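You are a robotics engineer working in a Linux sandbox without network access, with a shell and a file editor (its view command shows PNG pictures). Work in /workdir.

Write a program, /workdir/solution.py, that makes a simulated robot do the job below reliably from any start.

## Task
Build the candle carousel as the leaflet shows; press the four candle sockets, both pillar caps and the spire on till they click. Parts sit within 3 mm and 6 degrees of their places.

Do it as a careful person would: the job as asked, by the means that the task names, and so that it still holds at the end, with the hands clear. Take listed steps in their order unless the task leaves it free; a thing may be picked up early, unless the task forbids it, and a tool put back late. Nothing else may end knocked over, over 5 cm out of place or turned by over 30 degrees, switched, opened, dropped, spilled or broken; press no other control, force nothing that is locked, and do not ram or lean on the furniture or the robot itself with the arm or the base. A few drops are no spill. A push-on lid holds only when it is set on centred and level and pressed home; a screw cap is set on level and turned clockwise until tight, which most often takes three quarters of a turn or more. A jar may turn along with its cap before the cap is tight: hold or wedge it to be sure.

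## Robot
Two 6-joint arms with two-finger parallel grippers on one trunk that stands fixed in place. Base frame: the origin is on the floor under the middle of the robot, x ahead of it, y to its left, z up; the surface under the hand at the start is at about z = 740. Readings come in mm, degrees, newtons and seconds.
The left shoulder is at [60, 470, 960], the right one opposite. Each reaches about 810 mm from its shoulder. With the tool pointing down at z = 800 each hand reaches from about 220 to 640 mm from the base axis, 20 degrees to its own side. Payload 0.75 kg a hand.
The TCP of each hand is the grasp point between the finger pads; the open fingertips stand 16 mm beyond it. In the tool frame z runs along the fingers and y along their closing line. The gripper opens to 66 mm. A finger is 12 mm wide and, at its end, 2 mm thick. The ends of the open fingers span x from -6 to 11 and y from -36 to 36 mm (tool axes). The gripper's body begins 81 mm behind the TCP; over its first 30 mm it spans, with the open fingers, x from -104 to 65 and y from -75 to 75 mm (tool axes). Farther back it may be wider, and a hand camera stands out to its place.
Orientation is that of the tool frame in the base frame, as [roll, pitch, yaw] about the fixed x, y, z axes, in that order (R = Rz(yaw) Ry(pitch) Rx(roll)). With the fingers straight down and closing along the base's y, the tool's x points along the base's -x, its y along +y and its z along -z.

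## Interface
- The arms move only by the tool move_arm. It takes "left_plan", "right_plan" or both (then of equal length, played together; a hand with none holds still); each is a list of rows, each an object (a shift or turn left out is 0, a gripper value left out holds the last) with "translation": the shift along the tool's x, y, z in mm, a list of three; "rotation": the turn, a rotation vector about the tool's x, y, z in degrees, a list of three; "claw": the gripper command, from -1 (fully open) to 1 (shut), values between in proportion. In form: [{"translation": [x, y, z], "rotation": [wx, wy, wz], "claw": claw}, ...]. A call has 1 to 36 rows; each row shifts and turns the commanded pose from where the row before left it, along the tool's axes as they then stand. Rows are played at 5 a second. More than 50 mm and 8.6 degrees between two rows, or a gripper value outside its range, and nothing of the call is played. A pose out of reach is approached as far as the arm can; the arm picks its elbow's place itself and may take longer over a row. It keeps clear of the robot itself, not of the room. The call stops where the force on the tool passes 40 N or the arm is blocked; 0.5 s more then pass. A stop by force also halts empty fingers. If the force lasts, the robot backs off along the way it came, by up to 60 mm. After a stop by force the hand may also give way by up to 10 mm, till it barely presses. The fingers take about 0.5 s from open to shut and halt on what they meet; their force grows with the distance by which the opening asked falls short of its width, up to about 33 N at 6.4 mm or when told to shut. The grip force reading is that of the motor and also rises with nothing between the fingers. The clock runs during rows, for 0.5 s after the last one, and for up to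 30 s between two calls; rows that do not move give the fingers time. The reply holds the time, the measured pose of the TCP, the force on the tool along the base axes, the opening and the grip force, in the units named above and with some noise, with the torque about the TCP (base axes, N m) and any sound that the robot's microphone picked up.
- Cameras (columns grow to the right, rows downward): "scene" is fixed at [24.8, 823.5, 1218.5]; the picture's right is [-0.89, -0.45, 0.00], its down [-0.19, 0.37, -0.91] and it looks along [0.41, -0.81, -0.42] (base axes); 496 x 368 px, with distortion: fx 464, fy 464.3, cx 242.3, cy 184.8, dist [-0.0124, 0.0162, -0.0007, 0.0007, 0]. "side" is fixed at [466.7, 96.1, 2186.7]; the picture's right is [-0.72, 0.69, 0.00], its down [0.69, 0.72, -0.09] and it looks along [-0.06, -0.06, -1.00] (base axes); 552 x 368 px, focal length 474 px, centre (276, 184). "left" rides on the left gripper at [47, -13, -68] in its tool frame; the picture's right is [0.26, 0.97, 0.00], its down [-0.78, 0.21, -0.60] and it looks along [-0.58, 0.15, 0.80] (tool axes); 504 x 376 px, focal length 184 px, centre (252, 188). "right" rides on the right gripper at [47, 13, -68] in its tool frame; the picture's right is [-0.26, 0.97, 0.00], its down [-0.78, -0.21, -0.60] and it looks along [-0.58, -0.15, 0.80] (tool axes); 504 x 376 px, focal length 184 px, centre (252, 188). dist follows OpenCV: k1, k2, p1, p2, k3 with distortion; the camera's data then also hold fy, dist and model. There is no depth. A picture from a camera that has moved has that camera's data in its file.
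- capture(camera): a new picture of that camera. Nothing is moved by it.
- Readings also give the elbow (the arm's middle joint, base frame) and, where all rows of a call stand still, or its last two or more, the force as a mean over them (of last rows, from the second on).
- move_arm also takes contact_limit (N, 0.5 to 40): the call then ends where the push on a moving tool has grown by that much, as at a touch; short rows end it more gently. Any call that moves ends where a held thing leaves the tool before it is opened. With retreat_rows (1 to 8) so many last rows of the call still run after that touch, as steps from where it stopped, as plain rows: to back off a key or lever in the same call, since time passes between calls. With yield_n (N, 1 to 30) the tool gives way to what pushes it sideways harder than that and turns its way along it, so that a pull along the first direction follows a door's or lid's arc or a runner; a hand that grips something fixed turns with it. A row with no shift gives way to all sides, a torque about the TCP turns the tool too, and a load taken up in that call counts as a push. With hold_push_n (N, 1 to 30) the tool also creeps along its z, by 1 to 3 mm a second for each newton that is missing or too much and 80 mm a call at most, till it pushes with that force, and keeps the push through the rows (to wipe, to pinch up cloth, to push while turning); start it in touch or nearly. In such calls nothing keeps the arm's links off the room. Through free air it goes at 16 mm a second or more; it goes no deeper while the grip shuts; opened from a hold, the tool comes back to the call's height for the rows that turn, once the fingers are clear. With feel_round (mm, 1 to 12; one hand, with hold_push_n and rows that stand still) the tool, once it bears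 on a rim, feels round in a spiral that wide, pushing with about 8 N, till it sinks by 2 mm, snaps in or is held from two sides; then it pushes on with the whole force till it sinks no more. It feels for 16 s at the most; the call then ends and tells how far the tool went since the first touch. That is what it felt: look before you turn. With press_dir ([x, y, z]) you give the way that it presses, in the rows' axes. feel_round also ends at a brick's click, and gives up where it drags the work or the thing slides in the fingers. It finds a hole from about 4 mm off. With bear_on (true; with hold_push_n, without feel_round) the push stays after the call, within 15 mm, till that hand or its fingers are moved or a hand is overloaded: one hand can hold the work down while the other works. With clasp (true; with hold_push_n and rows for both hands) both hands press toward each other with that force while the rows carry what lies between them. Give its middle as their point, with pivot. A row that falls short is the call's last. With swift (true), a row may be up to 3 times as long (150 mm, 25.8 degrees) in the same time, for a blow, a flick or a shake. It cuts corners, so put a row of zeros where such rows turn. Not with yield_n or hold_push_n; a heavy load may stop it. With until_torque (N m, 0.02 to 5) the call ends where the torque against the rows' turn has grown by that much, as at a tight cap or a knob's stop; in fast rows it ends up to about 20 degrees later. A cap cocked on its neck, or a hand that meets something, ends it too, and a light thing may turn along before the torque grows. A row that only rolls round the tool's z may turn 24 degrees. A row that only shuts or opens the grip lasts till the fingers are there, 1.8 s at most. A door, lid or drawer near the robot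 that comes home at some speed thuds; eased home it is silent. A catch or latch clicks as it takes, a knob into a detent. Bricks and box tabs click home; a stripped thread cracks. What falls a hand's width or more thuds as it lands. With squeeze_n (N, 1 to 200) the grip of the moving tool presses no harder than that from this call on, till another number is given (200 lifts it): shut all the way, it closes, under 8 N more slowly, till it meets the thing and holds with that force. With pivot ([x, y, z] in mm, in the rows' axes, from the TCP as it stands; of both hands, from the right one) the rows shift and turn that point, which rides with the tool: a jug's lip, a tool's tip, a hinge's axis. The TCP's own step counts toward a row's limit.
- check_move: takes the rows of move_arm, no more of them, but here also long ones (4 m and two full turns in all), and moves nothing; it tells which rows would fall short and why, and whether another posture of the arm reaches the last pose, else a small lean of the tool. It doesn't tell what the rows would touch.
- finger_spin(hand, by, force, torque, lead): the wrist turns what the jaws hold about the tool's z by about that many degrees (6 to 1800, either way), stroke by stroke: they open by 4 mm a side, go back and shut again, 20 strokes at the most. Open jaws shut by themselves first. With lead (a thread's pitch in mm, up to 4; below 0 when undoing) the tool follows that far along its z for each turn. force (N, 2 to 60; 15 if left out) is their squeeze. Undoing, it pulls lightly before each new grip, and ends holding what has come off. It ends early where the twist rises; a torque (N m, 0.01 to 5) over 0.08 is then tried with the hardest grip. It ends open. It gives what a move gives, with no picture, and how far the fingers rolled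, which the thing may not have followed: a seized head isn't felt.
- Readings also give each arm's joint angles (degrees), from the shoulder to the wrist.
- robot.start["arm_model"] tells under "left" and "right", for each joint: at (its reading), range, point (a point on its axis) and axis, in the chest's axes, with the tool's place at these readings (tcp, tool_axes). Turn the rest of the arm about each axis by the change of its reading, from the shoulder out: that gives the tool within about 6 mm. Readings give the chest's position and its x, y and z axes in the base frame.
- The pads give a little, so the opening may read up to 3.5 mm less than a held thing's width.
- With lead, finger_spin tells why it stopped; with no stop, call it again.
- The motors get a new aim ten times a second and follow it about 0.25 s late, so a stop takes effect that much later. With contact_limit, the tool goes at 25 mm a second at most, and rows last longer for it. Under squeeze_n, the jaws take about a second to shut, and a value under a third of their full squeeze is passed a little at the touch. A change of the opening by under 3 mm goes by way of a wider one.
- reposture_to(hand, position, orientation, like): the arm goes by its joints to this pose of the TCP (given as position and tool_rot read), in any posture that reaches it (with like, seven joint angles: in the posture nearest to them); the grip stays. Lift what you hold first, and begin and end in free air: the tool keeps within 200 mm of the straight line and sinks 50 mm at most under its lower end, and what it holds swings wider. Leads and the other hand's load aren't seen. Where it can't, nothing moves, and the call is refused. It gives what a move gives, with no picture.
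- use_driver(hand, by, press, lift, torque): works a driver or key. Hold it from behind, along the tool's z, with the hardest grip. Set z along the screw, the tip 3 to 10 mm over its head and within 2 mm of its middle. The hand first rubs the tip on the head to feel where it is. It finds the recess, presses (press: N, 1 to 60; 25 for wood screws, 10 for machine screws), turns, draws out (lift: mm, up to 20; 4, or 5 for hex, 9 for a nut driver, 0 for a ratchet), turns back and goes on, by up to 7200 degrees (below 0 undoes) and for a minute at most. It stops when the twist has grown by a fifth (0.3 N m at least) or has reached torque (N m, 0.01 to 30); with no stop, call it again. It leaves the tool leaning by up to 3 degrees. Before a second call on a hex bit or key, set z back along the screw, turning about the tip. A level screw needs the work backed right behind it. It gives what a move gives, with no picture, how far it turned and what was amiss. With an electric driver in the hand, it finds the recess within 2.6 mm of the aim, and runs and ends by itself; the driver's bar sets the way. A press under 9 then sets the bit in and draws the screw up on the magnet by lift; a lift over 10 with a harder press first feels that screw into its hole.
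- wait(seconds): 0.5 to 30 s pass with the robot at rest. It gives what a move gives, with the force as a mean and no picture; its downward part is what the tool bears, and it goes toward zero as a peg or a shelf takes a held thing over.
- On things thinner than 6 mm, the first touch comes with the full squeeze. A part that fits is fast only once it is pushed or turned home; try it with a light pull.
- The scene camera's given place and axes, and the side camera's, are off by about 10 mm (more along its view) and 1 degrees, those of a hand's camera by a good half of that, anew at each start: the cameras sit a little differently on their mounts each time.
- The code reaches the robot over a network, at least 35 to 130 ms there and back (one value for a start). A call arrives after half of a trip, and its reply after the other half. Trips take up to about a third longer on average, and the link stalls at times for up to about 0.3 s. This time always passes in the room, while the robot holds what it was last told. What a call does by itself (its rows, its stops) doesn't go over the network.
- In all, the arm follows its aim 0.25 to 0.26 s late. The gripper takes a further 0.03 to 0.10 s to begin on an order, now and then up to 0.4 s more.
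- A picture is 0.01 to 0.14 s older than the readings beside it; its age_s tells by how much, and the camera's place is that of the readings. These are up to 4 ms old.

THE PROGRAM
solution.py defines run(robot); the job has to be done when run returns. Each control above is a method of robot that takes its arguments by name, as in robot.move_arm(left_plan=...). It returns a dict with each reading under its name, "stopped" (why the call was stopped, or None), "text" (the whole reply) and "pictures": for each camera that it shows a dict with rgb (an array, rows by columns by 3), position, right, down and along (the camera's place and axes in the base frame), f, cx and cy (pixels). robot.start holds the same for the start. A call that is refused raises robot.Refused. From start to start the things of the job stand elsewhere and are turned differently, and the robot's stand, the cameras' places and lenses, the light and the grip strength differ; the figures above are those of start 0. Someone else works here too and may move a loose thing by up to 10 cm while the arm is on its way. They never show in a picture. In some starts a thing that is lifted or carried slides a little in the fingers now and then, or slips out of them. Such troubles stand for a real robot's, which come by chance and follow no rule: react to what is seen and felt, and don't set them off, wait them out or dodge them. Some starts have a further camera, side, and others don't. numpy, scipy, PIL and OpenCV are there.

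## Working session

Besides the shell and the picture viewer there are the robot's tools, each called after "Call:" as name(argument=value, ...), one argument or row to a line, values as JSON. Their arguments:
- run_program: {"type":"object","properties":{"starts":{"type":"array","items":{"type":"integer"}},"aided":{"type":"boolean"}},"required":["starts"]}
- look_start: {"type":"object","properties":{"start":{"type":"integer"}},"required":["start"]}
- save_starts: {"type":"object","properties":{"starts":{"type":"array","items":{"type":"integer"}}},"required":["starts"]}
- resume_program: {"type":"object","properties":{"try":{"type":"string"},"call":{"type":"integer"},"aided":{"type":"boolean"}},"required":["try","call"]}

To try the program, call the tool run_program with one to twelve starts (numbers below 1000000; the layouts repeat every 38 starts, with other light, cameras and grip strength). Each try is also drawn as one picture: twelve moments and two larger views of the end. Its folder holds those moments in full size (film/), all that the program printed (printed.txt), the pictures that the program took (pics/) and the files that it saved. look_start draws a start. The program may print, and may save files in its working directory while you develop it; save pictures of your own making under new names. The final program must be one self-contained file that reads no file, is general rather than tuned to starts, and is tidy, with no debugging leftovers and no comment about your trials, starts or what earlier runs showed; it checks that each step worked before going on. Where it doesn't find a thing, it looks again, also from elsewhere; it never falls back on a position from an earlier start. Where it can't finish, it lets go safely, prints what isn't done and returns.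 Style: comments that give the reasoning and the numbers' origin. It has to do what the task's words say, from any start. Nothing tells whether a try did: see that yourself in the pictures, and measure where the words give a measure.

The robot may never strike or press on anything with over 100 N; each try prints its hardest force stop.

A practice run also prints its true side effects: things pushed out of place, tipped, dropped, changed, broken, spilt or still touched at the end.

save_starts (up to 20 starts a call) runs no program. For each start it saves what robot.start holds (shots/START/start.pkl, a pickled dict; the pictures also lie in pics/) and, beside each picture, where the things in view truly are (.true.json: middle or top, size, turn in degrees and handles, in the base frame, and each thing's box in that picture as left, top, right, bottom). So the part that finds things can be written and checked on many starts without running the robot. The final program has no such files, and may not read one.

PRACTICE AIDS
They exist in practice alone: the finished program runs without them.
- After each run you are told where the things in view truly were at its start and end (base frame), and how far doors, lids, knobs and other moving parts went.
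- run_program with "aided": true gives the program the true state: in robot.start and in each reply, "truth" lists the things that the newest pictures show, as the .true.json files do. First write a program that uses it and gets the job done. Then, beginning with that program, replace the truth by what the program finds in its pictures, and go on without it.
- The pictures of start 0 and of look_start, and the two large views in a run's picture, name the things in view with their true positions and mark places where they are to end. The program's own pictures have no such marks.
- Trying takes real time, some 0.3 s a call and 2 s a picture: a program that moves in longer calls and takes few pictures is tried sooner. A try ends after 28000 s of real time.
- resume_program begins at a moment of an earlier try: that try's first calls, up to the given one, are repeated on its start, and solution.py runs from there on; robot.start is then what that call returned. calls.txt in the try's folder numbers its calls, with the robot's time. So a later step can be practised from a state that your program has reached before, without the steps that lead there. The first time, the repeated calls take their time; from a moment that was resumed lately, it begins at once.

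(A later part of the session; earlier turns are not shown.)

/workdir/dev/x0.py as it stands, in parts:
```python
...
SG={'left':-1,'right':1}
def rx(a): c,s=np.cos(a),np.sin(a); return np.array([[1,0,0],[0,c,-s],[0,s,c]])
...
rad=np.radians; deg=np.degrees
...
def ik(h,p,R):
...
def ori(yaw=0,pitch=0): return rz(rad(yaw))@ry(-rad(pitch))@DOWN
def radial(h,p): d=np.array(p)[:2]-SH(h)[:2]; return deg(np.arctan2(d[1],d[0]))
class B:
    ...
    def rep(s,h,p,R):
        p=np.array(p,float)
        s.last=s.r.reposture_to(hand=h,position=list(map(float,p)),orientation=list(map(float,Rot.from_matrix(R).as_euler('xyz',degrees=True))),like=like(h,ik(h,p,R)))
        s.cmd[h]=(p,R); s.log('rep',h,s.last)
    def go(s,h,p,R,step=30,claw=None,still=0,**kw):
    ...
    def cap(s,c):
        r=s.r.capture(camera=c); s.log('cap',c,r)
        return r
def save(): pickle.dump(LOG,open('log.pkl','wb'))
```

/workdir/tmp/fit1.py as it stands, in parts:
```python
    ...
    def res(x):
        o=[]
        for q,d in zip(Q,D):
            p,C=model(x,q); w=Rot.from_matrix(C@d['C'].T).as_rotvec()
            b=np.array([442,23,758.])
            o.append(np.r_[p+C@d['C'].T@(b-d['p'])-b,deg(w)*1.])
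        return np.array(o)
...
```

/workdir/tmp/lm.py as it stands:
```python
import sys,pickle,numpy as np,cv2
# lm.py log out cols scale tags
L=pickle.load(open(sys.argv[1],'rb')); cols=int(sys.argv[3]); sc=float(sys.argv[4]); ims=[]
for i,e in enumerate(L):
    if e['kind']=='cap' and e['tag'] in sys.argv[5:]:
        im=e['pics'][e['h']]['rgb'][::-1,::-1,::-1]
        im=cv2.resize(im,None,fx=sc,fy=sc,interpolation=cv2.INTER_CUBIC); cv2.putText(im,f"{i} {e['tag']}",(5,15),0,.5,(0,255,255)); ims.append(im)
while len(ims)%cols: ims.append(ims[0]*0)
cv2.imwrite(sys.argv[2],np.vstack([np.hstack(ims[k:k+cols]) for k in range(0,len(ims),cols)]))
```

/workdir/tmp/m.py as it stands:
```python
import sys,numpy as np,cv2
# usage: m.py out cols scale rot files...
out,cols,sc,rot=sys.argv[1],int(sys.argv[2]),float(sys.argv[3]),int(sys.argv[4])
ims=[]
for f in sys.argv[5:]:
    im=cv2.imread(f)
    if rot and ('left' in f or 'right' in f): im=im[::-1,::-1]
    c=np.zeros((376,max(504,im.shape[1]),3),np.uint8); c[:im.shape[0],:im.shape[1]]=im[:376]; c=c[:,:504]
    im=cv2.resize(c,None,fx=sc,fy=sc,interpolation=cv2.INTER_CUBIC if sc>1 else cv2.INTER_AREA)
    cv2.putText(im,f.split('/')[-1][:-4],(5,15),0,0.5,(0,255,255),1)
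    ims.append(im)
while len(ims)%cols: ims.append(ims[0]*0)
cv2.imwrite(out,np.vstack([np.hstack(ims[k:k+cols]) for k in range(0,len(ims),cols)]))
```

Call:
run_program(
  starts=[0],
  aided=true,
)

```text
start 0: the program ran to its end; ended at 60 s after 73 calls; force stops 0; side effects: none; picture: runs/007_start0/film.png
truly, at the start (base frame, mm): carousel base middle [442.0, 23.0, 749.0], turned 178.0 degrees; red candle middle [376.0, 363.0, 780.0], turned -100.0 degrees; red candle middle [366.0, 307.0, 780.0], turned -100.0 degrees; red candle middle [356.0, 252.0, 780.0], turned -100.0 degrees; red candle middle [345.0, 197.0, 780.0], turned -100.0 degrees; spindle bush middle [289.0, -295.0, 750.0], turned -174.0 degrees; turntable middle [548.0, -288.0, 844.0], turned -98.0 degrees; wooden tree middle [272.0, 48.0, 766.0], turned -56.0 degrees; wooden tree middle [460.0, -275.0, 766.0], turned -178.0 degrees; wooden tree middle [265.0, -202.0, 766.0], turned -96.0 degrees; pillar middle [567.0, -145.0, 818.0], turned -98.0 degrees; pillar middle [559.0, -199.0, 818.0], turned -98.0 degrees; cross bar middle [378.0, -256.0, 745.0], turned -62.0 degrees; carousel fan middle [538.0, 360.0, 756.0], turned -136.0 degrees; candle socket middle [321.0, 373.0, 763.0], turned -100.0 degrees; candle socket middle [311.0, 318.0, 763.0], turned -100.0 degrees
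truly, at the end (base frame, mm): carousel base middle [445.0, 25.0, 749.0], turned 177.0 degrees; red candle middle [376.0, 363.0, 780.0], turned -100.0 degrees; red candle middle [366.0, 307.0, 780.0], turned -100.0 degrees; red candle middle [356.0, 252.0, 780.0], turned -100.0 degrees; red candle middle [345.0, 197.0, 780.0], turned -100.0 degrees; spindle bush middle [289.0, -295.0, 750.0], turned -174.0 degrees; turntable middle [548.0, -288.0, 844.0], turned -98.0 degrees; wooden tree middle [272.0, 48.0, 766.0], turned -56.0 degrees; wooden tree middle [460.0, -275.0, 766.0], turned -178.0 degrees; wooden tree middle [265.0, -202.0, 766.0], turned -96.0 degrees; pillar middle [567.0, -145.0, 818.0], turned -98.0 degrees; pillar middle [559.0, -199.0, 818.0], turned -98.0 degrees; cross bar middle [378.0, -256.0, 745.0], turned -62.0 degrees; carousel fan middle [538.0, 360.0, 756.0], turned -136.0 degrees; candle socket middle [321.0, 373.0, 763.0], turned -100.0 degrees; candle socket middle [311.0, 318.0, 763.0], turned -100.0 degrees
19 -0.01  0.41  0.06] [2.5, -1.6, 2.0]
down2slow 42.3 [-1.5  0.9 -3.8] [-0.04  0.43 -0.05 -0.    0.32  0.02] [1.1, -0.4, 2.7]
down2slow 43.9 [-1.3  1.1 -3.7] [-0.    0.42 -0.06 -0.01  0.34  0.05] [1.2, 0.3, 1.8]
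down2slow 45.5 [-1.6  1.3 -4.2] [-0.01  0.41  0.07 -0.01  0.22  0.05] [-0.8, 0.2, 1.2]
down2slow 47.1 [-1.5  1.3 -4.1] [-0.    0.42  0.04 -0.01  0.24  0.06] [0.3, 0.5, 0.7]
down2slow 48.7 [-1.3  1.4 -3.8] [ 0.02  0.46 -0.12 -0.02  0.46  0.08] [0.1, -0.3, 1.8]
down2slow 50.3 [-2.   1.6 -4.6] [-0.02  0.43  0.12 -0.01  0.25  0.04] [1.3, -2.1, 1.8]
STOP stopped in row 1 (left hand): the force on the tool changed by as much as was asked; the commanded pose now lies on the row's line, as far along as the tool got
clock: 53.8
left_position: [435.4, 34.0, 774.9]
left_tool_rot: [179.8, -1.2, 137.3]
left_force: [-5.1, 5.7, 0.5]
left_torque: [-0.11, -0.07, -0.02]
left_grip_width: 0.0
left_grip_force: 22.8
left_joint angles: [49.3, 60.7, 0.0, 44.9, -0.1, 75.7, 6.6]
left_elbow: [250.1, 248.9, 1055.1]
right_position: [351.1, -224.8, 1006.5]
right_tool_rot: [-179.6, -0.7, -179.9]
right_force: [-0.9, -0.6, 0.2]
right_torque: [-0.02, 0.02, 0.0]
right_grip_width: 65.9
right_grip_force: 0.0
right_joint angles: [40.0, 5.3, 0.0, 93.7, 0.1, 81.8, 39.8]
right_elbow: [126.9, -413.8, 1253.0]
left joints allow a turn about the tool's z of: [180.0, -160.0]
chest position: [-0.0, -0.2, 960.2]
chest axes: [[1.0, 0.0, 0.0], [0.0, 1.0, 0.0], [0.0, 0.0, 1.0]]
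stopped in row 1 (left hand): the force on the tool changed by as much as was asked; the commanded pose now lies on the row's line, as far along as the tool got
clock: 58.2
left_position: [494.1, 93.1, 774.2]
left_tool_rot: [-179.9, -0.5, 137.6]
left_force: [-0.4, -0.4, -0.2]
left_torque: [-0.04, 0.04, 0.01]
left_grip_width: 0.0
left_grip_force: 22.6
left_joint angles: [40.9, 59.7, 0.0, 46.9, 0.1, 73.9, -1.6]
left_elbow: [277.9, 280.9, 1059.9]
right_position: [351.0, -224.9, 1006.5]
right_tool_rot: [-179.6, -0.7, -179.9]
right_force: [-0.4, 0.5, -1.2]
right_torque: [0.04, -0.01, 0.0]
right_grip_width: 65.9
right_grip_force: 0.0
right_joint angles: [40.0, 5.3, 0.0, 93.7, 0.2, 81.8, 39.8]
right_elbow: [126.9, -413.8, 1253.0]
left joints allow a turn about the tool's z of: [170.0, -170.0]
chest position: [-0.0, -0.2, 960.2]
chest axes: [[1.0, 0.0, 0.0], [0.0, 1.0, 0.0], [0.0, 0.0, 1.0]]
{'name': 'carousel base', 'centre': [445.0, 25.0, 749.0], 'size': [200.0, 200.0, 18.0], 'yaw': 177.0, 'tilt': 0, 'foot_top_z': [740.0, 758.0]}
```

```bash
cd /workdir; grep -v -E '^(right|chest)' runs/007_start0/printed.txt | cut -c1-220; python3 tmp/m.py tmp/a.png 3 1.2 1 $(ls runs/007_start0/pics/*.png | tail -6)
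```

```text
[386.2 150.9 935.9] [ 35.35 -20.73 -40.05]
[386.2 150.9 935.8] [ 35.34 -20.74 -40.05]
[386.2 150.9 935.8] [ 35.34 -20.74 -40.05]
[386.2 150.9 935.8] [ 35.34 -20.74 -40.05]
[386.2 150.9 935.7] [ 35.34 -20.73 -40.06]
[386.2 150.9 935.7] [ 35.34 -20.73 -40.06]
[386.2 150.9 935.7] [ 35.34 -20.73 -40.06]
[386.1 150.9 935.7] [ 35.33 -20.73 -40.06]
[386.1 151.  935.6] [ 35.33 -20.73 -40.07]
[386.1 151.  935.6] [ 35.33 -20.73 -40.07]
[386.1 151.  935.6] [ 35.33 -20.73 -40.07]
[386.1 151.  935.6] [ 35.33 -20.72 -40.08]
[386.1 151.  935.5] [ 35.33 -20.72 -40.08]
[386.1 151.  935.5] [ 35.33 -20.72 -40.08]
wait 4.0 [-2.   1.  -4.4] [-0.07  0.46 -0.01  0.    0.44 -0.02] [0.7, -1.2, 0.6]
wait 5.1 [-2.1  1.1 -4.7] [-0.07  0.46  0.06  0.    0.38 -0.02] [0.8, -0.4, 1.6]
wait 6.2 [-2.2  1.2 -4.9] [-0.07  0.45  0.12  0.    0.33 -0.02] [-0.2, -0.1, 1.1]
wait 7.3 [-2.2  1.2 -5.4] [-0.07  0.49  0.16  0.    0.25 -0.02] [0.0, -0.6, 2.3]
wait 8.4 [-2.3  1.3 -5.6] [-0.07  0.54  0.1   0.    0.36 -0.02] [0.8, 0.4, 1.0]
wait 9.5 [-2.3  1.4 -5.8] [-0.06  0.54  0.14  0.    0.32 -0.01] [0.3, -0.5, 1.6]
wait 10.6 [-2.5  1.5 -5.8] [-0.07  0.5   0.21  0.    0.29 -0.01] [1.3, -0.2, 1.5]
wait 11.7 [-2.5  1.5 -6. ] [-0.07  0.52  0.22  0.    0.26 -0.01] [0.2, -0.1, 0.5]
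still 12.5 [-2.6  1.6 -6.1] [-0.07  0.56  0.16  0.    0.38 -0.01] [-0.6, -0.2, 0.8]
still 13.3 [-2.6  1.6 -6.2] [-0.07  0.56  0.17  0.    0.37 -0.01] [-0.8, 0.3, 0.9]
still 14.1 [-2.3  1.8 -6.4] [-0.02  0.6   0.16 -0.01  0.35  0.03] [-0.9, 0.7, 0.8]
still 14.9 [-2.3  1.8 -6.5] [-0.02  0.6   0.16 -0.01  0.33  0.03] [-0.9, -0.1, 0.4]
still 15.7 [-2.4  1.8 -6.6] [-0.03  0.6   0.2  -0.    0.31  0.02] [-0.5, -0.1, 1.0]
still 16.5 [-2.4  1.9 -6.7] [-0.02  0.59  0.22 -0.01  0.28  0.03] [-0.8, 0.9, -0.5]
still 17.3 [-2.4  1.9 -6.8] [-0.02  0.6   0.23 -0.01  0.27  0.03] [1.1, 0.3, 0.4]
still 18.1 [-2.4  1.9 -6.9] [-0.02  0.61  0.24 -0.01  0.25  0.03] [-0.3, 0.5, 1.5]
tiny 18.9 [-2.7  2.1 -6.8] [-0.03  0.53  0.35 -0.    0.22  0.02] [-0.3, 0.8, 0.9]
tiny 19.7 [-2.7  2.1 -6.9] [-0.03  0.6   0.24 -0.    0.36  0.02] [0.8, 0.6, 1.1]
tiny 20.5 [-2.8  2.1 -7. ] [-0.04  0.6   0.27 -0.    0.34  0.02] [-0.1, 0.5, 0.7]
tiny 21.3 [-2.8  2.1 -7.1] [-0.04  0.6   0.28 -0.    0.32  0.02] [-0.1, 0.9, 1.2]
tiny 22.1 [-2.8  2.2 -7.1] [-0.03  0.59  0.3  -0.    0.31  0.03] [-0.2, 0.4, 0.9]
tiny 22.9 [-2.8  2.2 -7.2] [-0.03  0.6   0.31 -0.    0.3   0.03] [-0.6, -0.4, 1.6]
tiny 23.7 [-2.8  2.2 -7.3] [-0.03  0.61  0.31 -0.    0.28  0.03] [-0.2, 0.5, 0.8]
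tiny 24.6 [-2.9  2.1 -7.5] [-0.05  0.62  0.33 -0.    0.25  0.01] [-0.8, 0.0, 1.2]
down2 25.4 [-2.7  1.9 -6. ] [-0.05  0.56  0.12 -0.    0.52  0.01] [-1.8, 2.0, 1.7]
down2 26.2 [-1.7  1.3 -4.1] [-0.02  0.39  0.07 -0.01  0.34  0.04] [-0.7, 0.0, 1.7]
down2 27.0 [-1.3  0.8 -3.5] [-0.03  0.41 -0.07 -0.    0.36  0.02] [0.3, -0.6, 2.6]
down2 27.8 [-0.8  0.4 -3.9] [-0.03  0.56 -0.25 -0.01  0.39  0.03] [1.1, -0.5, 1.6]
down2 28.6 [-1.2  0.6 -3.4] [-0.04  0.44 -0.15 -0.    0.41  0.01] [1.0, -0.9, 1.6]
down2 29.4 [-1.3  1.  -3.7] [-0.01  0.46 -0.14 -0.01  0.47  0.04] [0.1, -0.4, 1.8]
down2 30.2 [-0.9  0.5 -3.3] [-0.03  0.49 -0.25 -0.01  0.47  0.03] [-0.1, -1.1, 0.6]
down2 31.0 [-0.9  0.5 -4. ] [-0.03  0.6  -0.33 -0.01  0.52  0.03] [0.7, -0.5, 1.7]
down2 31.8 [-0.4  0.4 -3.3] [ 0.01  0.57 -0.4  -0.01  0.53  0.07] [0.8, -0.5, 1.2]
down2 32.6 [-0.7  0.5 -2.9] [-0.01  0.43 -0.22 -0.01  0.4   0.05] [1.2, -1.6, 1.1]
down2 33.4 [-1.1  0.8 -3.3] [-0.02  0.43 -0.16 -0.01  0.43  0.04] [1.2, -0.9, 2.4]
down2 34.2 [-1.3  1.2 -3. ] [ 0.    0.33 -0.05 -0.01  0.41  0.06] [0.5, 0.9, 2.1]
down2 35.0 [-1.3  1.1 -2.4] [-0.    0.3  -0.11 -0.01  0.51  0.05] [0.4, -0.9, 2.3]
down2 35.8 [-1.1  0.7 -3. ] [-0.02  0.42 -0.21 -0.01  0.48  0.03] [1.0, -0.7, 1.7]
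down2 36.6 [-0.7  0.5 -2.9] [-0.01  0.55 -0.46 -0.01  0.72  0.05] [1.4, -0.6, 2.1]
down2 37.4 [-1.3  0.9 -3.5] [-0.02  0.42 -0.1  -0.01  0.38  0.03] [0.4, -1.1, 1.1]
down2slow 39.1 [-1.3  1.  -3.9] [-0.01  0.45 -0.06 -0.01  0.31  0.04] [0.1, -0.4, 1.1]
down2slow 40.7 [-1.1  1.  -4.5] [ 0.    0.58 -0.19 -0.01  0.41  0.06] [2.5, -1.6, 2.0]
down2slow 42.3 [-1.5  0.9 -3.8] [-0.04  0.43 -0.05 -0.    0.32  0.02] [1.1, -0.4, 2.7]
down2slow 43.9 [-1.3  1.1 -3.7] [-0.    0.42 -0.06 -0.01  0.34  0.05] [1.2, 0.3, 1.8]
down2slow 45.5 [-1.6  1.3 -4.2] [-0.01  0.41  0.07 -0.01  0.22  0.05] [-0.8, 0.2, 1.2]
down2slow 47.1 [-1.5  1.3 -4.1] [-0.    0.42  0.04 -0.01  0.24  0.06] [0.3, 0.5, 0.7]
down2slow 48.7 [-1.3  1.4 -3.8] [ 0.02  0.46 -0.12 -0.02  0.46  0.08] [0.1, -0.3, 1.8]
down2slow 50.3 [-2.   1.6 -4.6] [-0.02  0.43  0.12 -0.01  0.25  0.04] [1.3, -2.1, 1.8]
STOP stopped in row 1 (left hand): the force on the tool changed by as much as was asked; the commanded pose now lies on the row's line, as far along as the tool got
clock: 53.8
left_position: [435.4, 34.0, 774.9]
left_tool_rot: [179.8, -1.2, 137.3]
left_force: [-5.1, 5.7, 0.5]
left_torque: [-0.11, -0.07, -0.02]
left_grip_width: 0.0
left_grip_force: 22.8
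left_joint angles: [49.3, 60.7, 0.0, 44.9, -0.1, 75.7, 6.6]
left_elbow: [250.1, 248.9, 1055.1]
left joints allow a turn about the tool's z of: [180.0, -160.0]
stopped in row 1 (left hand): the force on the tool changed by as much as was asked; the commanded pose now lies on the row's line, as far along as the tool got
clock: 58.2
left_position: [494.1, 93.1, 774.2]
left_tool_rot: [-179.9, -0.5, 137.6]
left_force: [-0.4, -0.4, -0.2]
left_torque: [-0.04, 0.04, 0.01]
left_grip_width: 0.0
left_grip_force: 22.6
left_joint angles: [40.9, 59.7, 0.0, 46.9, 0.1, 73.9, -1.6]
left_elbow: [277.9, 280.9, 1059.9]
left joints allow a turn about the tool's z of: [170.0, -170.0]
{'name': 'carousel base', 'centre': [445.0, 25.0, 749.0], 'size': [200.0, 200.0, 18.0], 'yaw': 177.0, 'tilt': 0, 'foot_top_z': [740.0, 758.0]}
```

View /workdir/tmp/a.png

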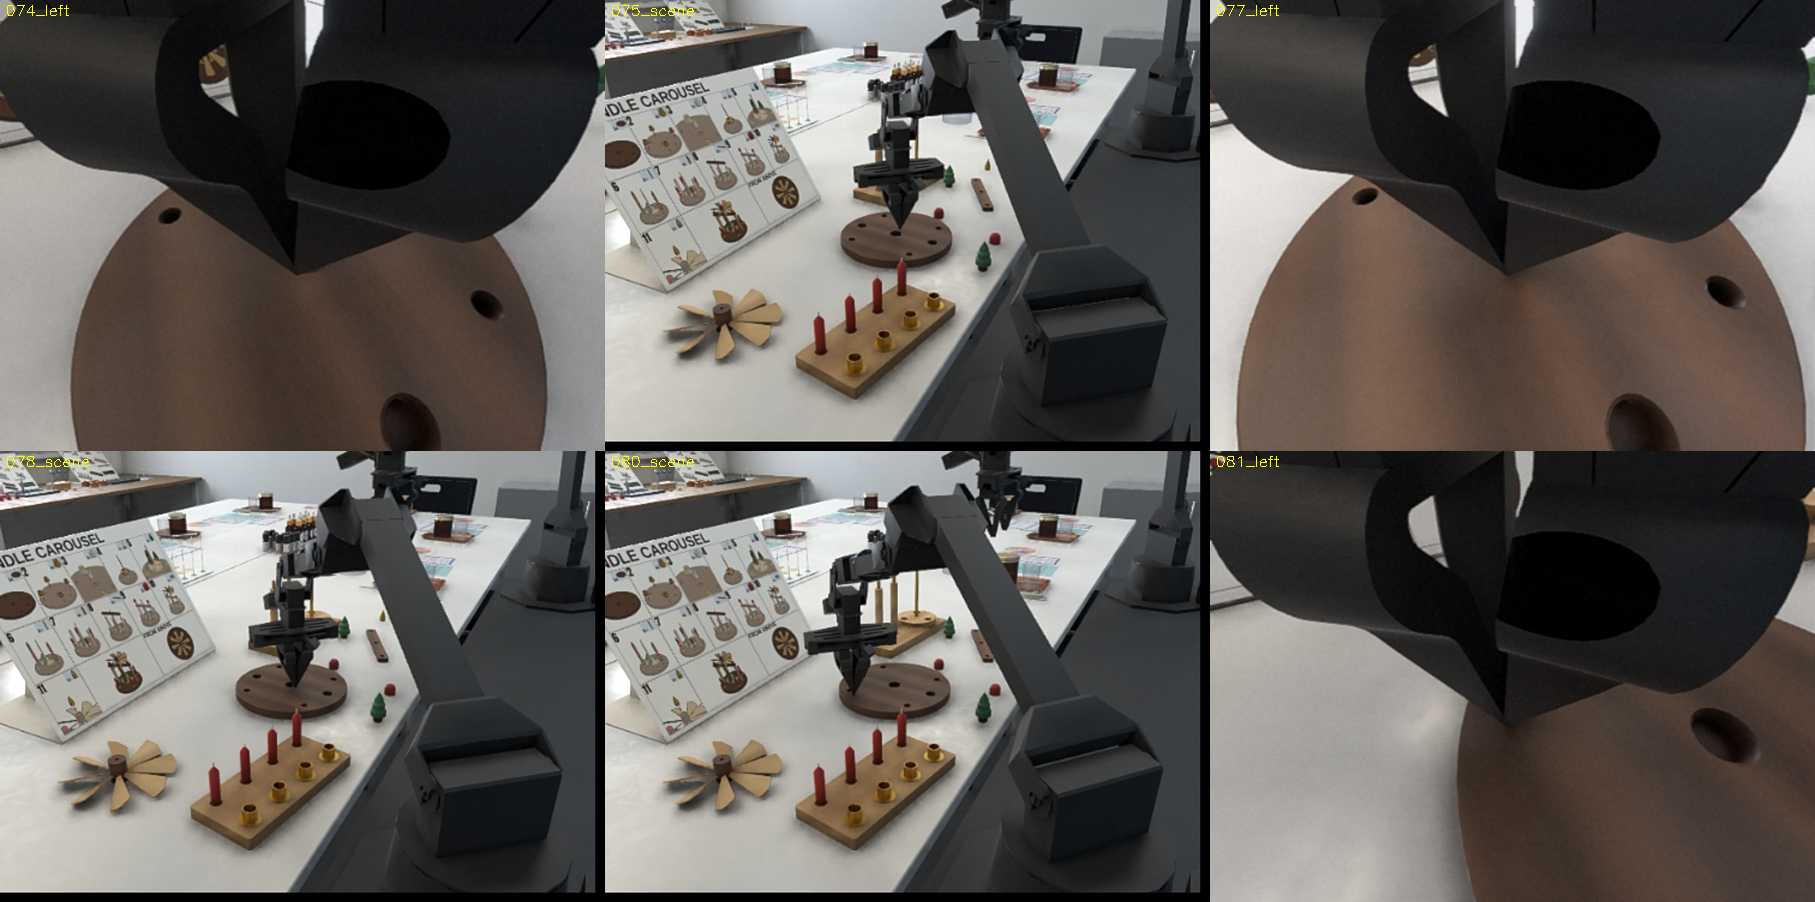

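```bash
cd /workdir; cat dev/x0.py - > solution.py <<'E'
CAM={'left':(np.array([47,-13,-68.]),np.array([-.58,.15,.8])),'right':(np.array([47,13,-68.]),np.array([-.58,-.15,.8]))}
def view(h,t,d,R,ray=None):
    c,a=CAM[h]
    if ray is not None: a=np.array(ray)/np.linalg.norm(ray)
    return np.array(t)-R@a*d-R@c
def run(robot):
    b=B(robot); rng=np.random.default_rng(0)
    T={}
    for t in robot.start['truth']: T.setdefault(t['name'],[]).append(np.array(t['centre']))
    base=T['carousel base'][0]
    try:
        for h in('left','right'):
            p=np.array([330,-350*SG[h],1030.]); b.rep(h,p,ori(0,0))
        if base[0]==442:
            b.tag='hand'
            b.go('left',[400,110,880],ori(-90,50))
            for cl in (-1,.5):
              for yaw in range(-90,211,30)[::(1 if cl<0 else -1)]:
                b.go('right',[400,-70,850],ori(yaw,0),claw=cl); b.cap('left')
            for h in('left','right'):
                p=np.array([330,-350*SG[h],1030.]); b.go(h,b.cmd[h][0]+[0,0,100],b.cmd[h][1]); b.go(h,p,ori(0,0))
            h='left'; R=ori(0,0)
            b.go(h,[322,15,900],R,claw=1); b.go(h,[322,15,768],R); b.go(h,[410,15,768],R,step=5);  b.go(h,[400,15,868],R)
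            return
        for h in('left','right'):
            b.tag='cal'; n=0
            while n<30:
                R=ori(radial(h,base)+rng.uniform(-70,70),rng.uniform(-10,45))@rx(rad(rng.uniform(-10,10)))
                p=view(h,base+rng.normal(0,10,3),rng.uniform(150,330),R,[rng.uniform(-.3,0),-.1*SG[h],1]); q=ik(h,p,R)
                if q is None or q[2]<rad(30) or p[2]<840 or p[2]>1050 or abs(q[3])>1.2 or q[4]<0.35 or p[0]<230: continue
                if h=='right' and p[2]<980 and p[0]>min(t[0] for t in T['pillar']+T['turntable'])-90: continue
                b.go(h,p,R); b.cap(h); n+=1
            b.tag='fing'
            p=np.array([330,-350*SG[h],1030.]); b.go(h,[330,-100*SG[h],1000],ori(0,10));b.go(h,p,ori(0,0))
            b.go(h,[450,480*-SG[h],1000],ori(0,-10))
            for c in (-1,-.6,-.2,.2,.6,1,-1):
                b.go(h,*b.cmd[h],claw=c); b.cap(h)
            b.go(h,p,ori(0,0))
    finally: save()
E
```

```text
(no output)
```

Call:
run_program(
  starts=[0,4,15,18,20,23],
  aided=true,
)

```text
start 0: the program ran to its end; ended at 68 s after 55 calls; force stops 0; side effects: none; picture: runs/008_start0/film.png
truly, at the start (base frame, mm): carousel base middle [442.0, 23.0, 749.0], turned 178.0 degrees; red candle middle [376.0, 363.0, 780.0], turned -100.0 degrees; red candle middle [366.0, 307.0, 780.0], turned -100.0 degrees; red candle middle [356.0, 252.0, 780.0], turned -100.0 degrees; red candle middle [345.0, 197.0, 780.0], turned -100.0 degrees; spindle bush middle [289.0, -295.0, 750.0], turned -174.0 degrees; turntable middle [548.0, -288.0, 844.0], turned -98.0 degrees; wooden tree middle [272.0, 48.0, 766.0], turned -56.0 degrees; wooden tree middle [460.0, -275.0, 766.0], turned -178.0 degrees; wooden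 tree middle [265.0, -202.0, 766.0], turned -96.0 degrees; pillar middle [567.0, -145.0, 818.0], turned -98.0 degrees; pillar middle [559.0, -199.0, 818.0], turned -98.0 degrees; cross bar middle [378.0, -256.0, 745.0], turned -62.0 degrees; carousel fan middle [538.0, 360.0, 756.0], turned -136.0 degrees; candle socket middle [321.0, 373.0, 763.0], turned -100.0 degrees; candle socket middle [311.0, 318.0, 763.0], turned -100.0 degrees
truly, at the end (base frame, mm): carousel base middle [492.0, 28.0, 749.0], turned -177.0 degrees; red candle middle [376.0, 363.0, 780.0], turned -100.0 degrees; red candle middle [366.0, 307.0, 780.0], turned -100.0 degrees; red candle middle [356.0, 252.0, 780.0], turned -100.0 degrees; red candle middle [345.0, 197.0, 780.0], turned -100.0 degrees; spindle bush middle [289.0, -295.0, 750.0], turned -174.0 degrees; turntable middle [548.0, -288.0, 844.0], turned -98.0 degrees; wooden tree middle [272.0, 48.0, 766.0], turned -56.0 degrees; wooden tree middle [460.0, -275.0, 766.0], turned -178.0 degrees; wooden tree middle [265.0, -202.0, 766.0], turned -96.0 degrees; pillar middle [567.0, -145.0, 818.0], turned -98.0 degrees; pillar middle [559.0, -199.0, 818.0], turned -98.0 degrees; cross bar middle [378.0, -256.0, 745.0], turned -62.0 degrees; carousel fan middle [538.0, 360.0, 756.0], turned -136.0 degrees; candle socket middle [321.0, 373.0, 763.0], turned -100.0 degrees; candle socket middle [311.0, 318.0, 763.0], turned -100.0 degrees

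start 4: the program ran to its end; ended at 180 s after 158 calls; force stops 0; side effects: none; picture: runs/008_start4/film.png
truly, at the start (base frame, mm): carousel base middle [393.0, 28.0, 749.0], turned -89.0 degrees; red candle middle [360.0, 402.0, 780.0], turned -85.0 degrees; red candle middle [364.0, 346.0, 780.0], turned -85.0 degrees; red candle middle [369.0, 291.0, 780.0], turned -85.0 degrees; red candle middle [374.0, 235.0, 780.0], turned -85.0 degrees; spindle bush middle [684.0, -285.0, 750.0], turned -10.0 degrees; turntable middle [543.0, -291.0, 844.0], turned -89.0 degrees; wooden tree middle [394.0, -136.0, 766.0], turned 96.0 degrees; wooden tree middle [710.0, -208.0, 766.0], turned 169.0 degrees; wooden tree middle [582.0, 1.0, 766.0], turned 9.0 degrees; pillar middle [542.0, -146.0, 818.0], turned -89.0 degrees; pillar middle [542.0, -201.0, 818.0], turned -89.0 degrees; cross bar middle [332.0, -294.0, 745.0], turned 130.0 degrees; carousel fan middle [535.0, 390.0, 756.0], turned -172.0 degrees; candle socket middle [304.0, 397.0, 763.0], turned -85.0 degrees; candle socket middle [309.0, 342.0, 763.0], turned -85.0 degrees
truly, at the end (base frame, mm): carousel base middle [393.0, 28.0, 749.0], turned -89.0 degrees; red candle middle [360.0, 402.0, 780.0], turned -85.0 degrees; red candle middle [364.0, 346.0, 780.0], turned -85.0 degrees; red candle middle [369.0, 291.0, 780.0], turned -85.0 degrees; red candle middle [374.0, 235.0, 780.0], turned -85.0 degrees; spindle bush middle [684.0, -285.0, 750.0], turned -10.0 degrees; turntable middle [543.0, -291.0, 844.0], turned -89.0 degrees; wooden tree middle [394.0, -136.0, 766.0], turned 96.0 degrees; wooden tree middle [710.0, -208.0, 766.0], turned 169.0 degrees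; wooden tree middle [582.0, 1.0, 766.0], turned 9.0 degrees; pillar middle [542.0, -146.0, 818.0], turned -89.0 degrees; pillar middle [542.0, -201.0, 818.0], turned -89.0 degrees; cross bar middle [332.0, -294.0, 745.0], turned 130.0 degrees; carousel fan middle [535.0, 390.0, 756.0], turned -172.0 degrees; candle socket middle [304.0, 397.0, 763.0], turned -85.0 degrees; candle socket middle [309.0, 342.0, 763.0], turned -85.0 degrees

start 15: the program ran to its end; ended at 183 s after 158 calls; force stops 0; side effects: none; picture: runs/008_start15/film.png
truly, at the start (base frame, mm): carousel base middle [446.0, 80.0, 749.0], turned -98.0 degrees; red candle middle [334.0, 459.0, 780.0], turned -87.0 degrees; red candle middle [337.0, 403.0, 780.0], turned -87.0 degrees; red candle middle [340.0, 347.0, 780.0], turned -87.0 degrees; red candle middle [343.0, 291.0, 780.0], turned -87.0 degrees; spindle bush middle [427.0, -116.0, 750.0], turned -169.0 degrees; turntable middle [508.0, -245.0, 844.0], turned -90.0 degrees; wooden tree middle [270.0, 104.0, 766.0], turned -124.0 degrees; wooden tree middle [296.0, -209.0, 766.0], turned -166.0 degrees; wooden tree middle [619.0, -221.0, 766.0], turned 52.0 degrees; pillar middle [508.0, -100.0, 818.0], turned -90.0 degrees; pillar middle [508.0, -155.0, 818.0], turned -90.0 degrees; cross bar middle [258.0, -31.0, 745.0], turned 106.0 degrees; carousel fan middle [476.0, 367.0, 756.0], turned -94.0 degrees; candle socket middle [278.0, 456.0, 763.0], turned -87.0 degrees; candle socket middle [281.0, 400.0, 763.0], turned -87.0 degrees
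truly, at the end (base frame, mm): carousel base middle [446.0, 80.0, 749.0], turned -98.0 degrees; red candle middle [334.0, 459.0, 780.0], turned -87.0 degrees; red candle middle [337.0, 403.0, 780.0], turned -87.0 degrees; red candle middle [340.0, 347.0, 780.0], turned -87.0 degrees; red candle middle [343.0, 291.0, 780.0], turned -87.0 degrees; spindle bush middle [427.0, -116.0, 750.0], turned -169.0 degrees; turntable middle [508.0, -245.0, 844.0], turned -90.0 degrees; wooden tree middle [270.0, 104.0, 766.0], turned -124.0 degrees; wooden tree middle [296.0, -209.0, 766.0], turned -166.0 degrees; wooden tree middle [619.0, -221.0, 766.0], turned 52.0 degrees; pillar middle [508.0, -100.0, 818.0], turned -90.0 degrees; pillar middle [508.0, -155.0, 818.0], turned -90.0 degrees; cross bar middle [258.0, -31.0, 745.0], turned 106.0 degrees; carousel fan middle [476.0, 367.0, 756.0], turned -94.0 degrees; candle socket middle [278.0, 456.0, 763.0], turned -87.0 degrees; candle socket middle [281.0, 400.0, 763.0], turned -87.0 degrees

start 18: the program ran to its end; ended at 174 s after 158 calls; force stops 0; side effects: none; picture: runs/008_start18/film.png
truly, at the start (base frame, mm): carousel base middle [455.0, 124.0, 749.0], turned -89.0 degrees; red candle middle [355.0, 471.0, 780.0], turned -88.0 degrees; red candle middle [357.0, 415.0, 780.0], turned -88.0 degrees; red candle middle [359.0, 359.0, 780.0], turned -88.0 degrees; red candle middle [361.0, 303.0, 780.0], turned -88.0 degrees; spindle bush middle [289.0, 31.0, 750.0], turned 93.0 degrees; turntable middle [568.0, -235.0, 844.0], turned -97.0 degrees; wooden tree middle [312.0, 101.0, 766.0], turned 23.0 degrees; wooden tree middle [313.0, -325.0, 766.0], turned 91.0 degrees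; wooden tree middle [648.0, 66.0, 766.0], turned 156.0 degrees; pillar middle [586.0, -92.0, 818.0], turned -97.0 degrees; pillar middle [579.0, -146.0, 818.0], turned -97.0 degrees; cross bar middle [383.0, -139.0, 745.0], turned 178.0 degrees; carousel fan middle [521.0, 404.0, 756.0], turned -107.0 degrees; candle socket middle [299.0, 469.0, 763.0], turned -88.0 degrees; candle socket middle [301.0, 413.0, 763.0], turned -88.0 degrees
truly, at the end (base frame, mm): carousel base middle [455.0, 124.0, 749.0], turned -89.0 degrees; red candle middle [355.0, 471.0, 780.0], turned -88.0 degrees; red candle middle [357.0, 415.0, 780.0], turned -88.0 degrees; red candle middle [359.0, 359.0, 780.0], turned -88.0 degrees; red candle middle [361.0, 303.0, 780.0], turned -88.0 degrees; spindle bush middle [289.0, 31.0, 750.0], turned 93.0 degrees; turntable middle [568.0, -235.0, 844.0], turned -97.0 degrees; wooden tree middle [312.0, 101.0, 766.0], turned 23.0 degrees; wooden tree middle [313.0, -325.0, 766.0], turned 91.0 degrees; wooden tree middle [648.0, 66.0, 766.0], turned 156.0 degrees; pillar middle [586.0, -92.0, 818.0], turned -97.0 degrees; pillar middle [579.0, -146.0, 818.0], turned -97.0 degrees; cross bar middle [383.0, -139.0, 745.0], turned 178.0 degrees; carousel fan middle [521.0, 404.0, 756.0], turned -107.0 degrees; candle socket middle [299.0, 469.0, 763.0], turned -88.0 degrees; candle socket middle [301.0, 413.0, 763.0], turned -88.0 degrees

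start 20: the program ran to its end; ended at 187 s after 158 calls; force stops 0; side effects: none; picture: runs/008_start20/film.png
truly, at the start (base frame, mm): carousel base middle [434.0, 87.0, 749.0], turned -17.0 degrees; red candle middle [409.0, 473.0, 780.0], turned -88.0 degrees; red candle middle [411.0, 417.0, 780.0], turned -88.0 degrees; red candle middle [414.0, 361.0, 780.0], turned -88.0 degrees; red candle middle [416.0, 305.0, 780.0], turned -88.0 degrees; spindle bush middle [521.0, -336.0, 750.0], turned 28.0 degrees; turntable middle [608.0, -245.0, 844.0], turned -90.0 degrees; wooden tree middle [606.0, -13.0, 766.0], turned 51.0 degrees; wooden tree middle [631.0, 114.0, 766.0], turned 20.0 degrees; wooden tree middle [433.0, -278.0, 766.0], turned 104.0 degrees; pillar middle [608.0, -100.0, 818.0], turned -90.0 degrees; pillar middle [608.0, -155.0, 818.0], turned -90.0 degrees; cross bar middle [428.0, -141.0, 745.0], turned -135.0 degrees; carousel fan middle [554.0, 356.0, 756.0], turned -102.0 degrees; candle socket middle [353.0, 471.0, 763.0], turned -88.0 degrees; candle socket middle [355.0, 415.0, 763.0], turned -88.0 degrees
truly, at the end (base frame, mm): carousel base middle [434.0, 87.0, 749.0], turned -17.0 degrees; red candle middle [409.0, 473.0, 780.0], turned -88.0 degrees; red candle middle [411.0, 417.0, 780.0], turned -88.0 degrees; red candle middle [414.0, 361.0, 780.0], turned -88.0 degrees; red candle middle [416.0, 305.0, 780.0], turned -88.0 degrees; spindle bush middle [521.0, -336.0, 750.0], turned 28.0 degrees; turntable middle [608.0, -245.0, 844.0], turned -90.0 degrees; wooden tree middle [606.0, -13.0, 766.0], turned 51.0 degrees; wooden tree middle [631.0, 114.0, 766.0], turned 20.0 degrees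; wooden tree middle [433.0, -278.0, 766.0], turned 104.0 degrees; pillar middle [608.0, -100.0, 818.0], turned -90.0 degrees; pillar middle [608.0, -155.0, 818.0], turned -90.0 degrees; cross bar middle [428.0, -141.0, 745.0], turned -135.0 degrees; carousel fan middle [554.0, 356.0, 756.0], turned -102.0 degrees; candle socket middle [353.0, 471.0, 763.0], turned -88.0 degrees; candle socket middle [355.0, 415.0, 763.0], turned -88.0 degrees

start 23: the program ran to its end; ended at 164 s after 158 calls; force stops 0; side effects: none; picture: runs/008_start23/film.png
truly, at the start (base frame, mm): carousel base middle [508.0, 33.0, 749.0], turned -97.0 degrees; red candle middle [347.0, 349.0, 780.0], turned -87.0 degrees; red candle middle [350.0, 293.0, 780.0], turned -87.0 degrees; red candle middle [353.0, 237.0, 780.0], turned -87.0 degrees; red candle middle [355.0, 181.0, 780.0], turned -87.0 degrees; spindle bush middle [406.0, -408.0, 750.0], turned -15.0 degrees; turntable middle [564.0, -290.0, 844.0], turned -84.0 degrees; wooden tree middle [338.0, -355.0, 766.0], turned -160.0 degrees; wooden tree middle [634.0, -398.0, 766.0], turned 45.0 degrees; wooden tree middle [351.0, -236.0, 766.0], turned -52.0 degrees; pillar middle [548.0, -145.0, 818.0], turned -84.0 degrees; pillar middle [554.0, -200.0, 818.0], turned -84.0 degrees; cross bar middle [326.0, 47.0, 745.0], turned -121.0 degrees; carousel fan middle [571.0, 374.0, 756.0], turned -151.0 degrees; candle socket middle [291.0, 346.0, 763.0], turned -87.0 degrees; candle socket middle [294.0, 290.0, 763.0], turned -87.0 degrees
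truly, at the end (base frame, mm): carousel base middle [508.0, 33.0, 749.0], turned -97.0 degrees; red candle middle [347.0, 349.0, 780.0], turned -87.0 degrees; red candle middle [350.0, 293.0, 780.0], turned -87.0 degrees; red candle middle [353.0, 237.0, 780.0], turned -87.0 degrees; red candle middle [355.0, 181.0, 780.0], turned -87.0 degrees; spindle bush middle [406.0, -408.0, 750.0], turned -15.0 degrees; turntable middle [564.0, -290.0, 844.0], turned -84.0 degrees; wooden tree middle [338.0, -355.0, 766.0], turned -160.0 degrees; wooden tree middle [634.0, -398.0, 766.0], turned 45.0 degrees; wooden tree middle [351.0, -236.0, 766.0], turned -52.0 degrees; pillar middle [548.0, -145.0, 818.0], turned -84.0 degrees; pillar middle [554.0, -200.0, 818.0], turned -84.0 degrees; cross bar middle [326.0, 47.0, 745.0], turned -121.0 degrees; carousel fan middle [571.0, 374.0, 756.0], turned -151.0 degrees; candle socket middle [291.0, 346.0, 763.0], turned -87.0 degrees; candle socket middle [294.0, 290.0, 763.0], turned -87.0 degrees
```

```bash
cd /workdir; ls -la --time-style=full-iso runs/*/log.pkl
```

```text
-rw-r--r-- 1 agent agent  7976194 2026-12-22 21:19:52.941129331 +0000 runs/004_start0/log.pkl
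-rw-r--r-- 1 agent agent 85242416 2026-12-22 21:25:47.245142281 +0000 runs/005_start0/log.pkl
-rw-r--r-- 1 agent agent 77694632 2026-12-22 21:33:56.509160163 +0000 runs/006_start0/log.pkl
-rw-r--r-- 1 agent agent 11555766 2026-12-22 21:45:35.657185716 +0000 runs/007_start0/log.pkl
-rw-r--r-- 1 agent agent 12713034 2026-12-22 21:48:33.561192218 +0000 runs/008_start0/log.pkl
-rw-r--r-- 1 agent agent 42649864 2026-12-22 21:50:59.125197539 +0000 runs/008_start15/log.pkl
-rw-r--r-- 1 agent agent 42650029 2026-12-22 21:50:35.093196660 +0000 runs/008_start18/log.pkl
-rw-r--r-- 1 agent agent 42649895 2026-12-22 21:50:56.233197433 +0000 runs/008_start20/log.pkl
-rw-r--r-- 1 agent agent 42649940 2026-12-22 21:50:27.077196367 +0000 runs/008_start23/log.pkl
-rw-r--r-- 1 agent agent 42649826 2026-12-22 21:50:52.917197312 +0000 runs/008_start4/log.pkl
```

```bash
cd /workdir; df -h . | tail -1; sed -i 's/b=np.array(\[442,23,758.\])/b=np.array(d["e"]["truth"][0]["centre"])/; s/^    print(.ik-joint.*//' tmp/fit1.py; sed -i 's/sd<110/sd<75/' tmp/fit0.py; for s in 4 15 18 20 23; do echo == $s; python3 tmp/fit0.py runs/008_start$s 0 2>&1 | grep -E '^(left|right)'; python3 tmp/fit0.py runs/008_start$s 1e12 >/dev/null 2>&1;  python3 tmp/fit1.py runs/008_start$s | grep -A1 -E "raw|^grav" | grep -v '^--'; done
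```

```text
/dev/vda        252G  2.2G   80G   3% /
== 4
left [ 81.104  72.476   6.446   9.438  11.652 185.886 251.632 187.362   0.005  -0.502   0.255  -0.362  -1.642] 0.09547078504840323
right [ 81.032  72.389   6.404   9.362  11.522 185.443 251.389 188.127   0.002  -0.267   0.151  -0.517  -1.271] 0.10152921108540938
left raw [-0.732 -3.53   5.394 -2.64   2.293  2.661] [7.556 6.678 6.716 0.646 0.675 0.786]
off [0.25  0.234 0.425 0.099 0.161 0.055]
grav [0.26  0.245 0.268 0.093 0.174 0.054]
   q [-1.295  0.945 -0.558  3.736  0.269  0.096] cam [-0.657 -2.493  0.025  0.266  0.219  0.099] g [-0.002 -0.447  0.095  0.048  0.137 -0.035 -0.095] [ 0.308 -0.373 -0.055  0.    -0.     0.047]
right raw [10.121 -3.586 -2.716 -1.649 -2.947  1.36 ] [6.593 3.728 6.086 0.66  0.439 0.544]
off [0.286 0.254 0.3   0.068 0.164 0.078]
grav [0.285 0.25  0.248 0.062 0.179 0.075]
   q [-1.49   0.164 -0.179  3.335  0.902 -0.277] cam [-2.972  6.439 -0.688 -0.543 -0.595 -0.27 ] g [ 0.231 -0.398  0.043  0.307  0.041 -0.035 -0.043] [-0.402 -0.553  0.026 -0.    -0.     0.165]
== 15
left [ 81.093  72.423   6.533   9.512  11.749 185.652 251.459 187.652   0.003  -0.48    0.218  -0.381  -1.581] 0.0911334048673563
right [ 81.383  72.708   6.445   9.441  11.644 186.939 251.157 186.522   0.011  -0.25    0.494  -0.125  -1.576] 0.11521723719768973
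left raw [ 4.835 -4.163 -1.873  0.9   -2.859 -0.728] [3.532 6.591 6.207 0.857 0.277 0.665]
off [0.314 0.263 0.349 0.071 0.104 0.038]
grav [0.247 0.292 0.273 0.1   0.104 0.062]
   q [ 1.425  0.092  0.337 -2.523  1.916  0.022] cam [-0.586  0.105 -0.041  0.142  0.02   0.004] g [-0.139 -0.009 -0.134 -0.477  0.268 -0.221 -0.185] [ 0.685 -0.657  0.155  0.     0.    -1.116]
right raw [ 8.798 -4.06  -8.258 -2.872 -1.156  1.796] [5.855 5.012 5.562 0.357 0.364 0.805]
off [0.452 0.336 0.398 0.062 0.087 0.064]
grav [0.489 0.284 0.325 0.059 0.086 0.039]
   q [-0.499 -0.976  1.028  2.257 -1.946  0.548] cam [ 2.767  1.395 -9.482 -0.384 -0.275  0.04 ] g [ 0.475 -0.17   0.494  0.156 -0.666  0.122  0.011] [-1.9   -2.289 -0.44   0.    -0.    -0.706]
== 18
left [ 81.027  72.355   6.489   9.436  11.613 184.373 251.601 187.373  -0.     -0.309   0.155  -0.509  -1.349] 0.09319202228691738
right [ 81.767  73.13    6.331   9.336  11.511 188.29  251.221 185.515   0.022  -0.207   0.776   0.097  -1.841] 0.1275154325921222
left raw [-6.711  8.186  1.147  1.416 -0.694 -1.26 ] [2.975 8.325 5.043 0.21  0.16  0.273]
off [0.181 0.218 0.293 0.087 0.086 0.062]
grav [0.166 0.22  0.235 0.067 0.095 0.064]
   q [ 0.422  0.185 -0.417 -1.441  0.246 -0.433] cam [-10.05    4.059   7.017   0.067  -0.34   -0.101] g [ 0.218 -0.322  0.106  0.137  0.076  0.034 -0.06 ] [-0.746  0.882 -0.313 -0.    -0.    -0.043]
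right raw [-0.032  5.015  1.078 -0.97   0.237 -0.149] [5.11  1.847 2.105 0.349 0.197 0.327]
off [0.429 0.421 0.467 0.046 0.083 0.059]
grav [0.371 0.328 0.321 0.1   0.155 0.061]
   q [-0.236 -2.279  3.109  0.799 -1.028 -0.861] cam [ 8.472 -3.341  0.772  0.022 -0.321  0.085] g [ 0.533  0.744  0.983 -1.682 -1.384  0.217  0.577] [-0.253 -0.326 -0.632  0.    -0.    -0.004]
== 20
left [ 81.069  72.434   6.452   9.465  11.764 186.9   251.724 187.691   0.008  -0.806   0.08   -0.442  -1.787] 0.09212290680569217
right [ 81.277  72.586   6.364   9.317  11.564 185.102 251.029 185.173   0.012  -0.637   0.321  -0.168  -1.797] 0.1043367316578645
left raw [-2.522  2.508 -4.032  0.464  1.95   0.446] [5.58  7.07  3.231 0.747 0.512 0.735]
off [0.187 0.26  0.301 0.12  0.14  0.046]
grav [0.176 0.263 0.293 0.132 0.155 0.033]
   q [-0.687 -0.299  0.273  0.674 -2.275 -0.136] cam [ 3.4   -1.122 -5.844 -0.325  0.17  -0.009] g [ 0.376 -0.325  0.275  0.326 -0.162  0.07  -0.123] [-1.614  1.892 -0.44  -0.    -0.    -0.028]
right raw [ 4.546 12.175  5.266  0.81  -2.956  2.207] [2.675 3.343 2.395 0.398 0.362 0.696]
off [0.296 0.316 0.366 0.182 0.095 0.106]
grav [0.229 0.305 0.261 0.245 0.091 0.097]
   q [-0.9   -1.531  1.658  0.98   2.282  1.934] cam [ 2.112  1.662  3.645 -0.135  0.313  0.18 ] g [ 0.318  0.723  0.587 -1.523 -0.718  0.221  0.53 ] [ 0.845  1.044 -0.241  0.     0.     0.387]
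== 23
left [ 81.271  72.563   6.506   9.473  11.678 185.786 251.512 187.564   0.006  -0.472   0.472  -0.225  -1.789] 0.0940887772816022
right [ 81.49   72.744   6.44    9.407  11.618 187.68  250.888 185.906   0.017  -0.673   0.494   0.058  -2.053] 0.12039300195210761
left raw [-2.582  4.486  3.51  -0.558  0.471  0.225] [5.318 1.905 1.485 0.256 0.353 0.165]
off [0.281 0.306 0.385 0.055 0.122 0.053]
grav [0.284 0.317 0.302 0.063 0.124 0.058]
   q [-0.09   0.111  0.316  0.594  0.37   0.066] cam [-3.718 -3.442  5.554 -0.095 -0.392  0.155] g [-0.033  0.046  0.288 -0.483 -0.292 -0.038  0.096] [ 0.646 -0.776  0.072  0.    -0.     0.165]
right raw [ 2.804 -3.552 -7.056 -1.91   1.42   0.617] [6.364 4.374 2.476 0.479 0.401 0.731]
off [0.563 0.575 0.538 0.122 0.157 0.171]
grav [0.56  0.487 0.404 0.127 0.189 0.179]
   q [ 0.625 -1.152  1.137 -0.64  -2.619  1.623] cam [ 3.988 -3.553 -4.182  0.295  0.032  0.332] g [ 0.736 -0.424  0.639  0.315 -0.545  0.158 -0.187] [-1.681 -2.122 -0.547  0.    -0.    -0.199]
```

```bash
cd /workdir; python3 tmp/lm.py runs/008_start0/log.pkl tmp/a.png 6 0.65 hand
```

```text
(no output)
```

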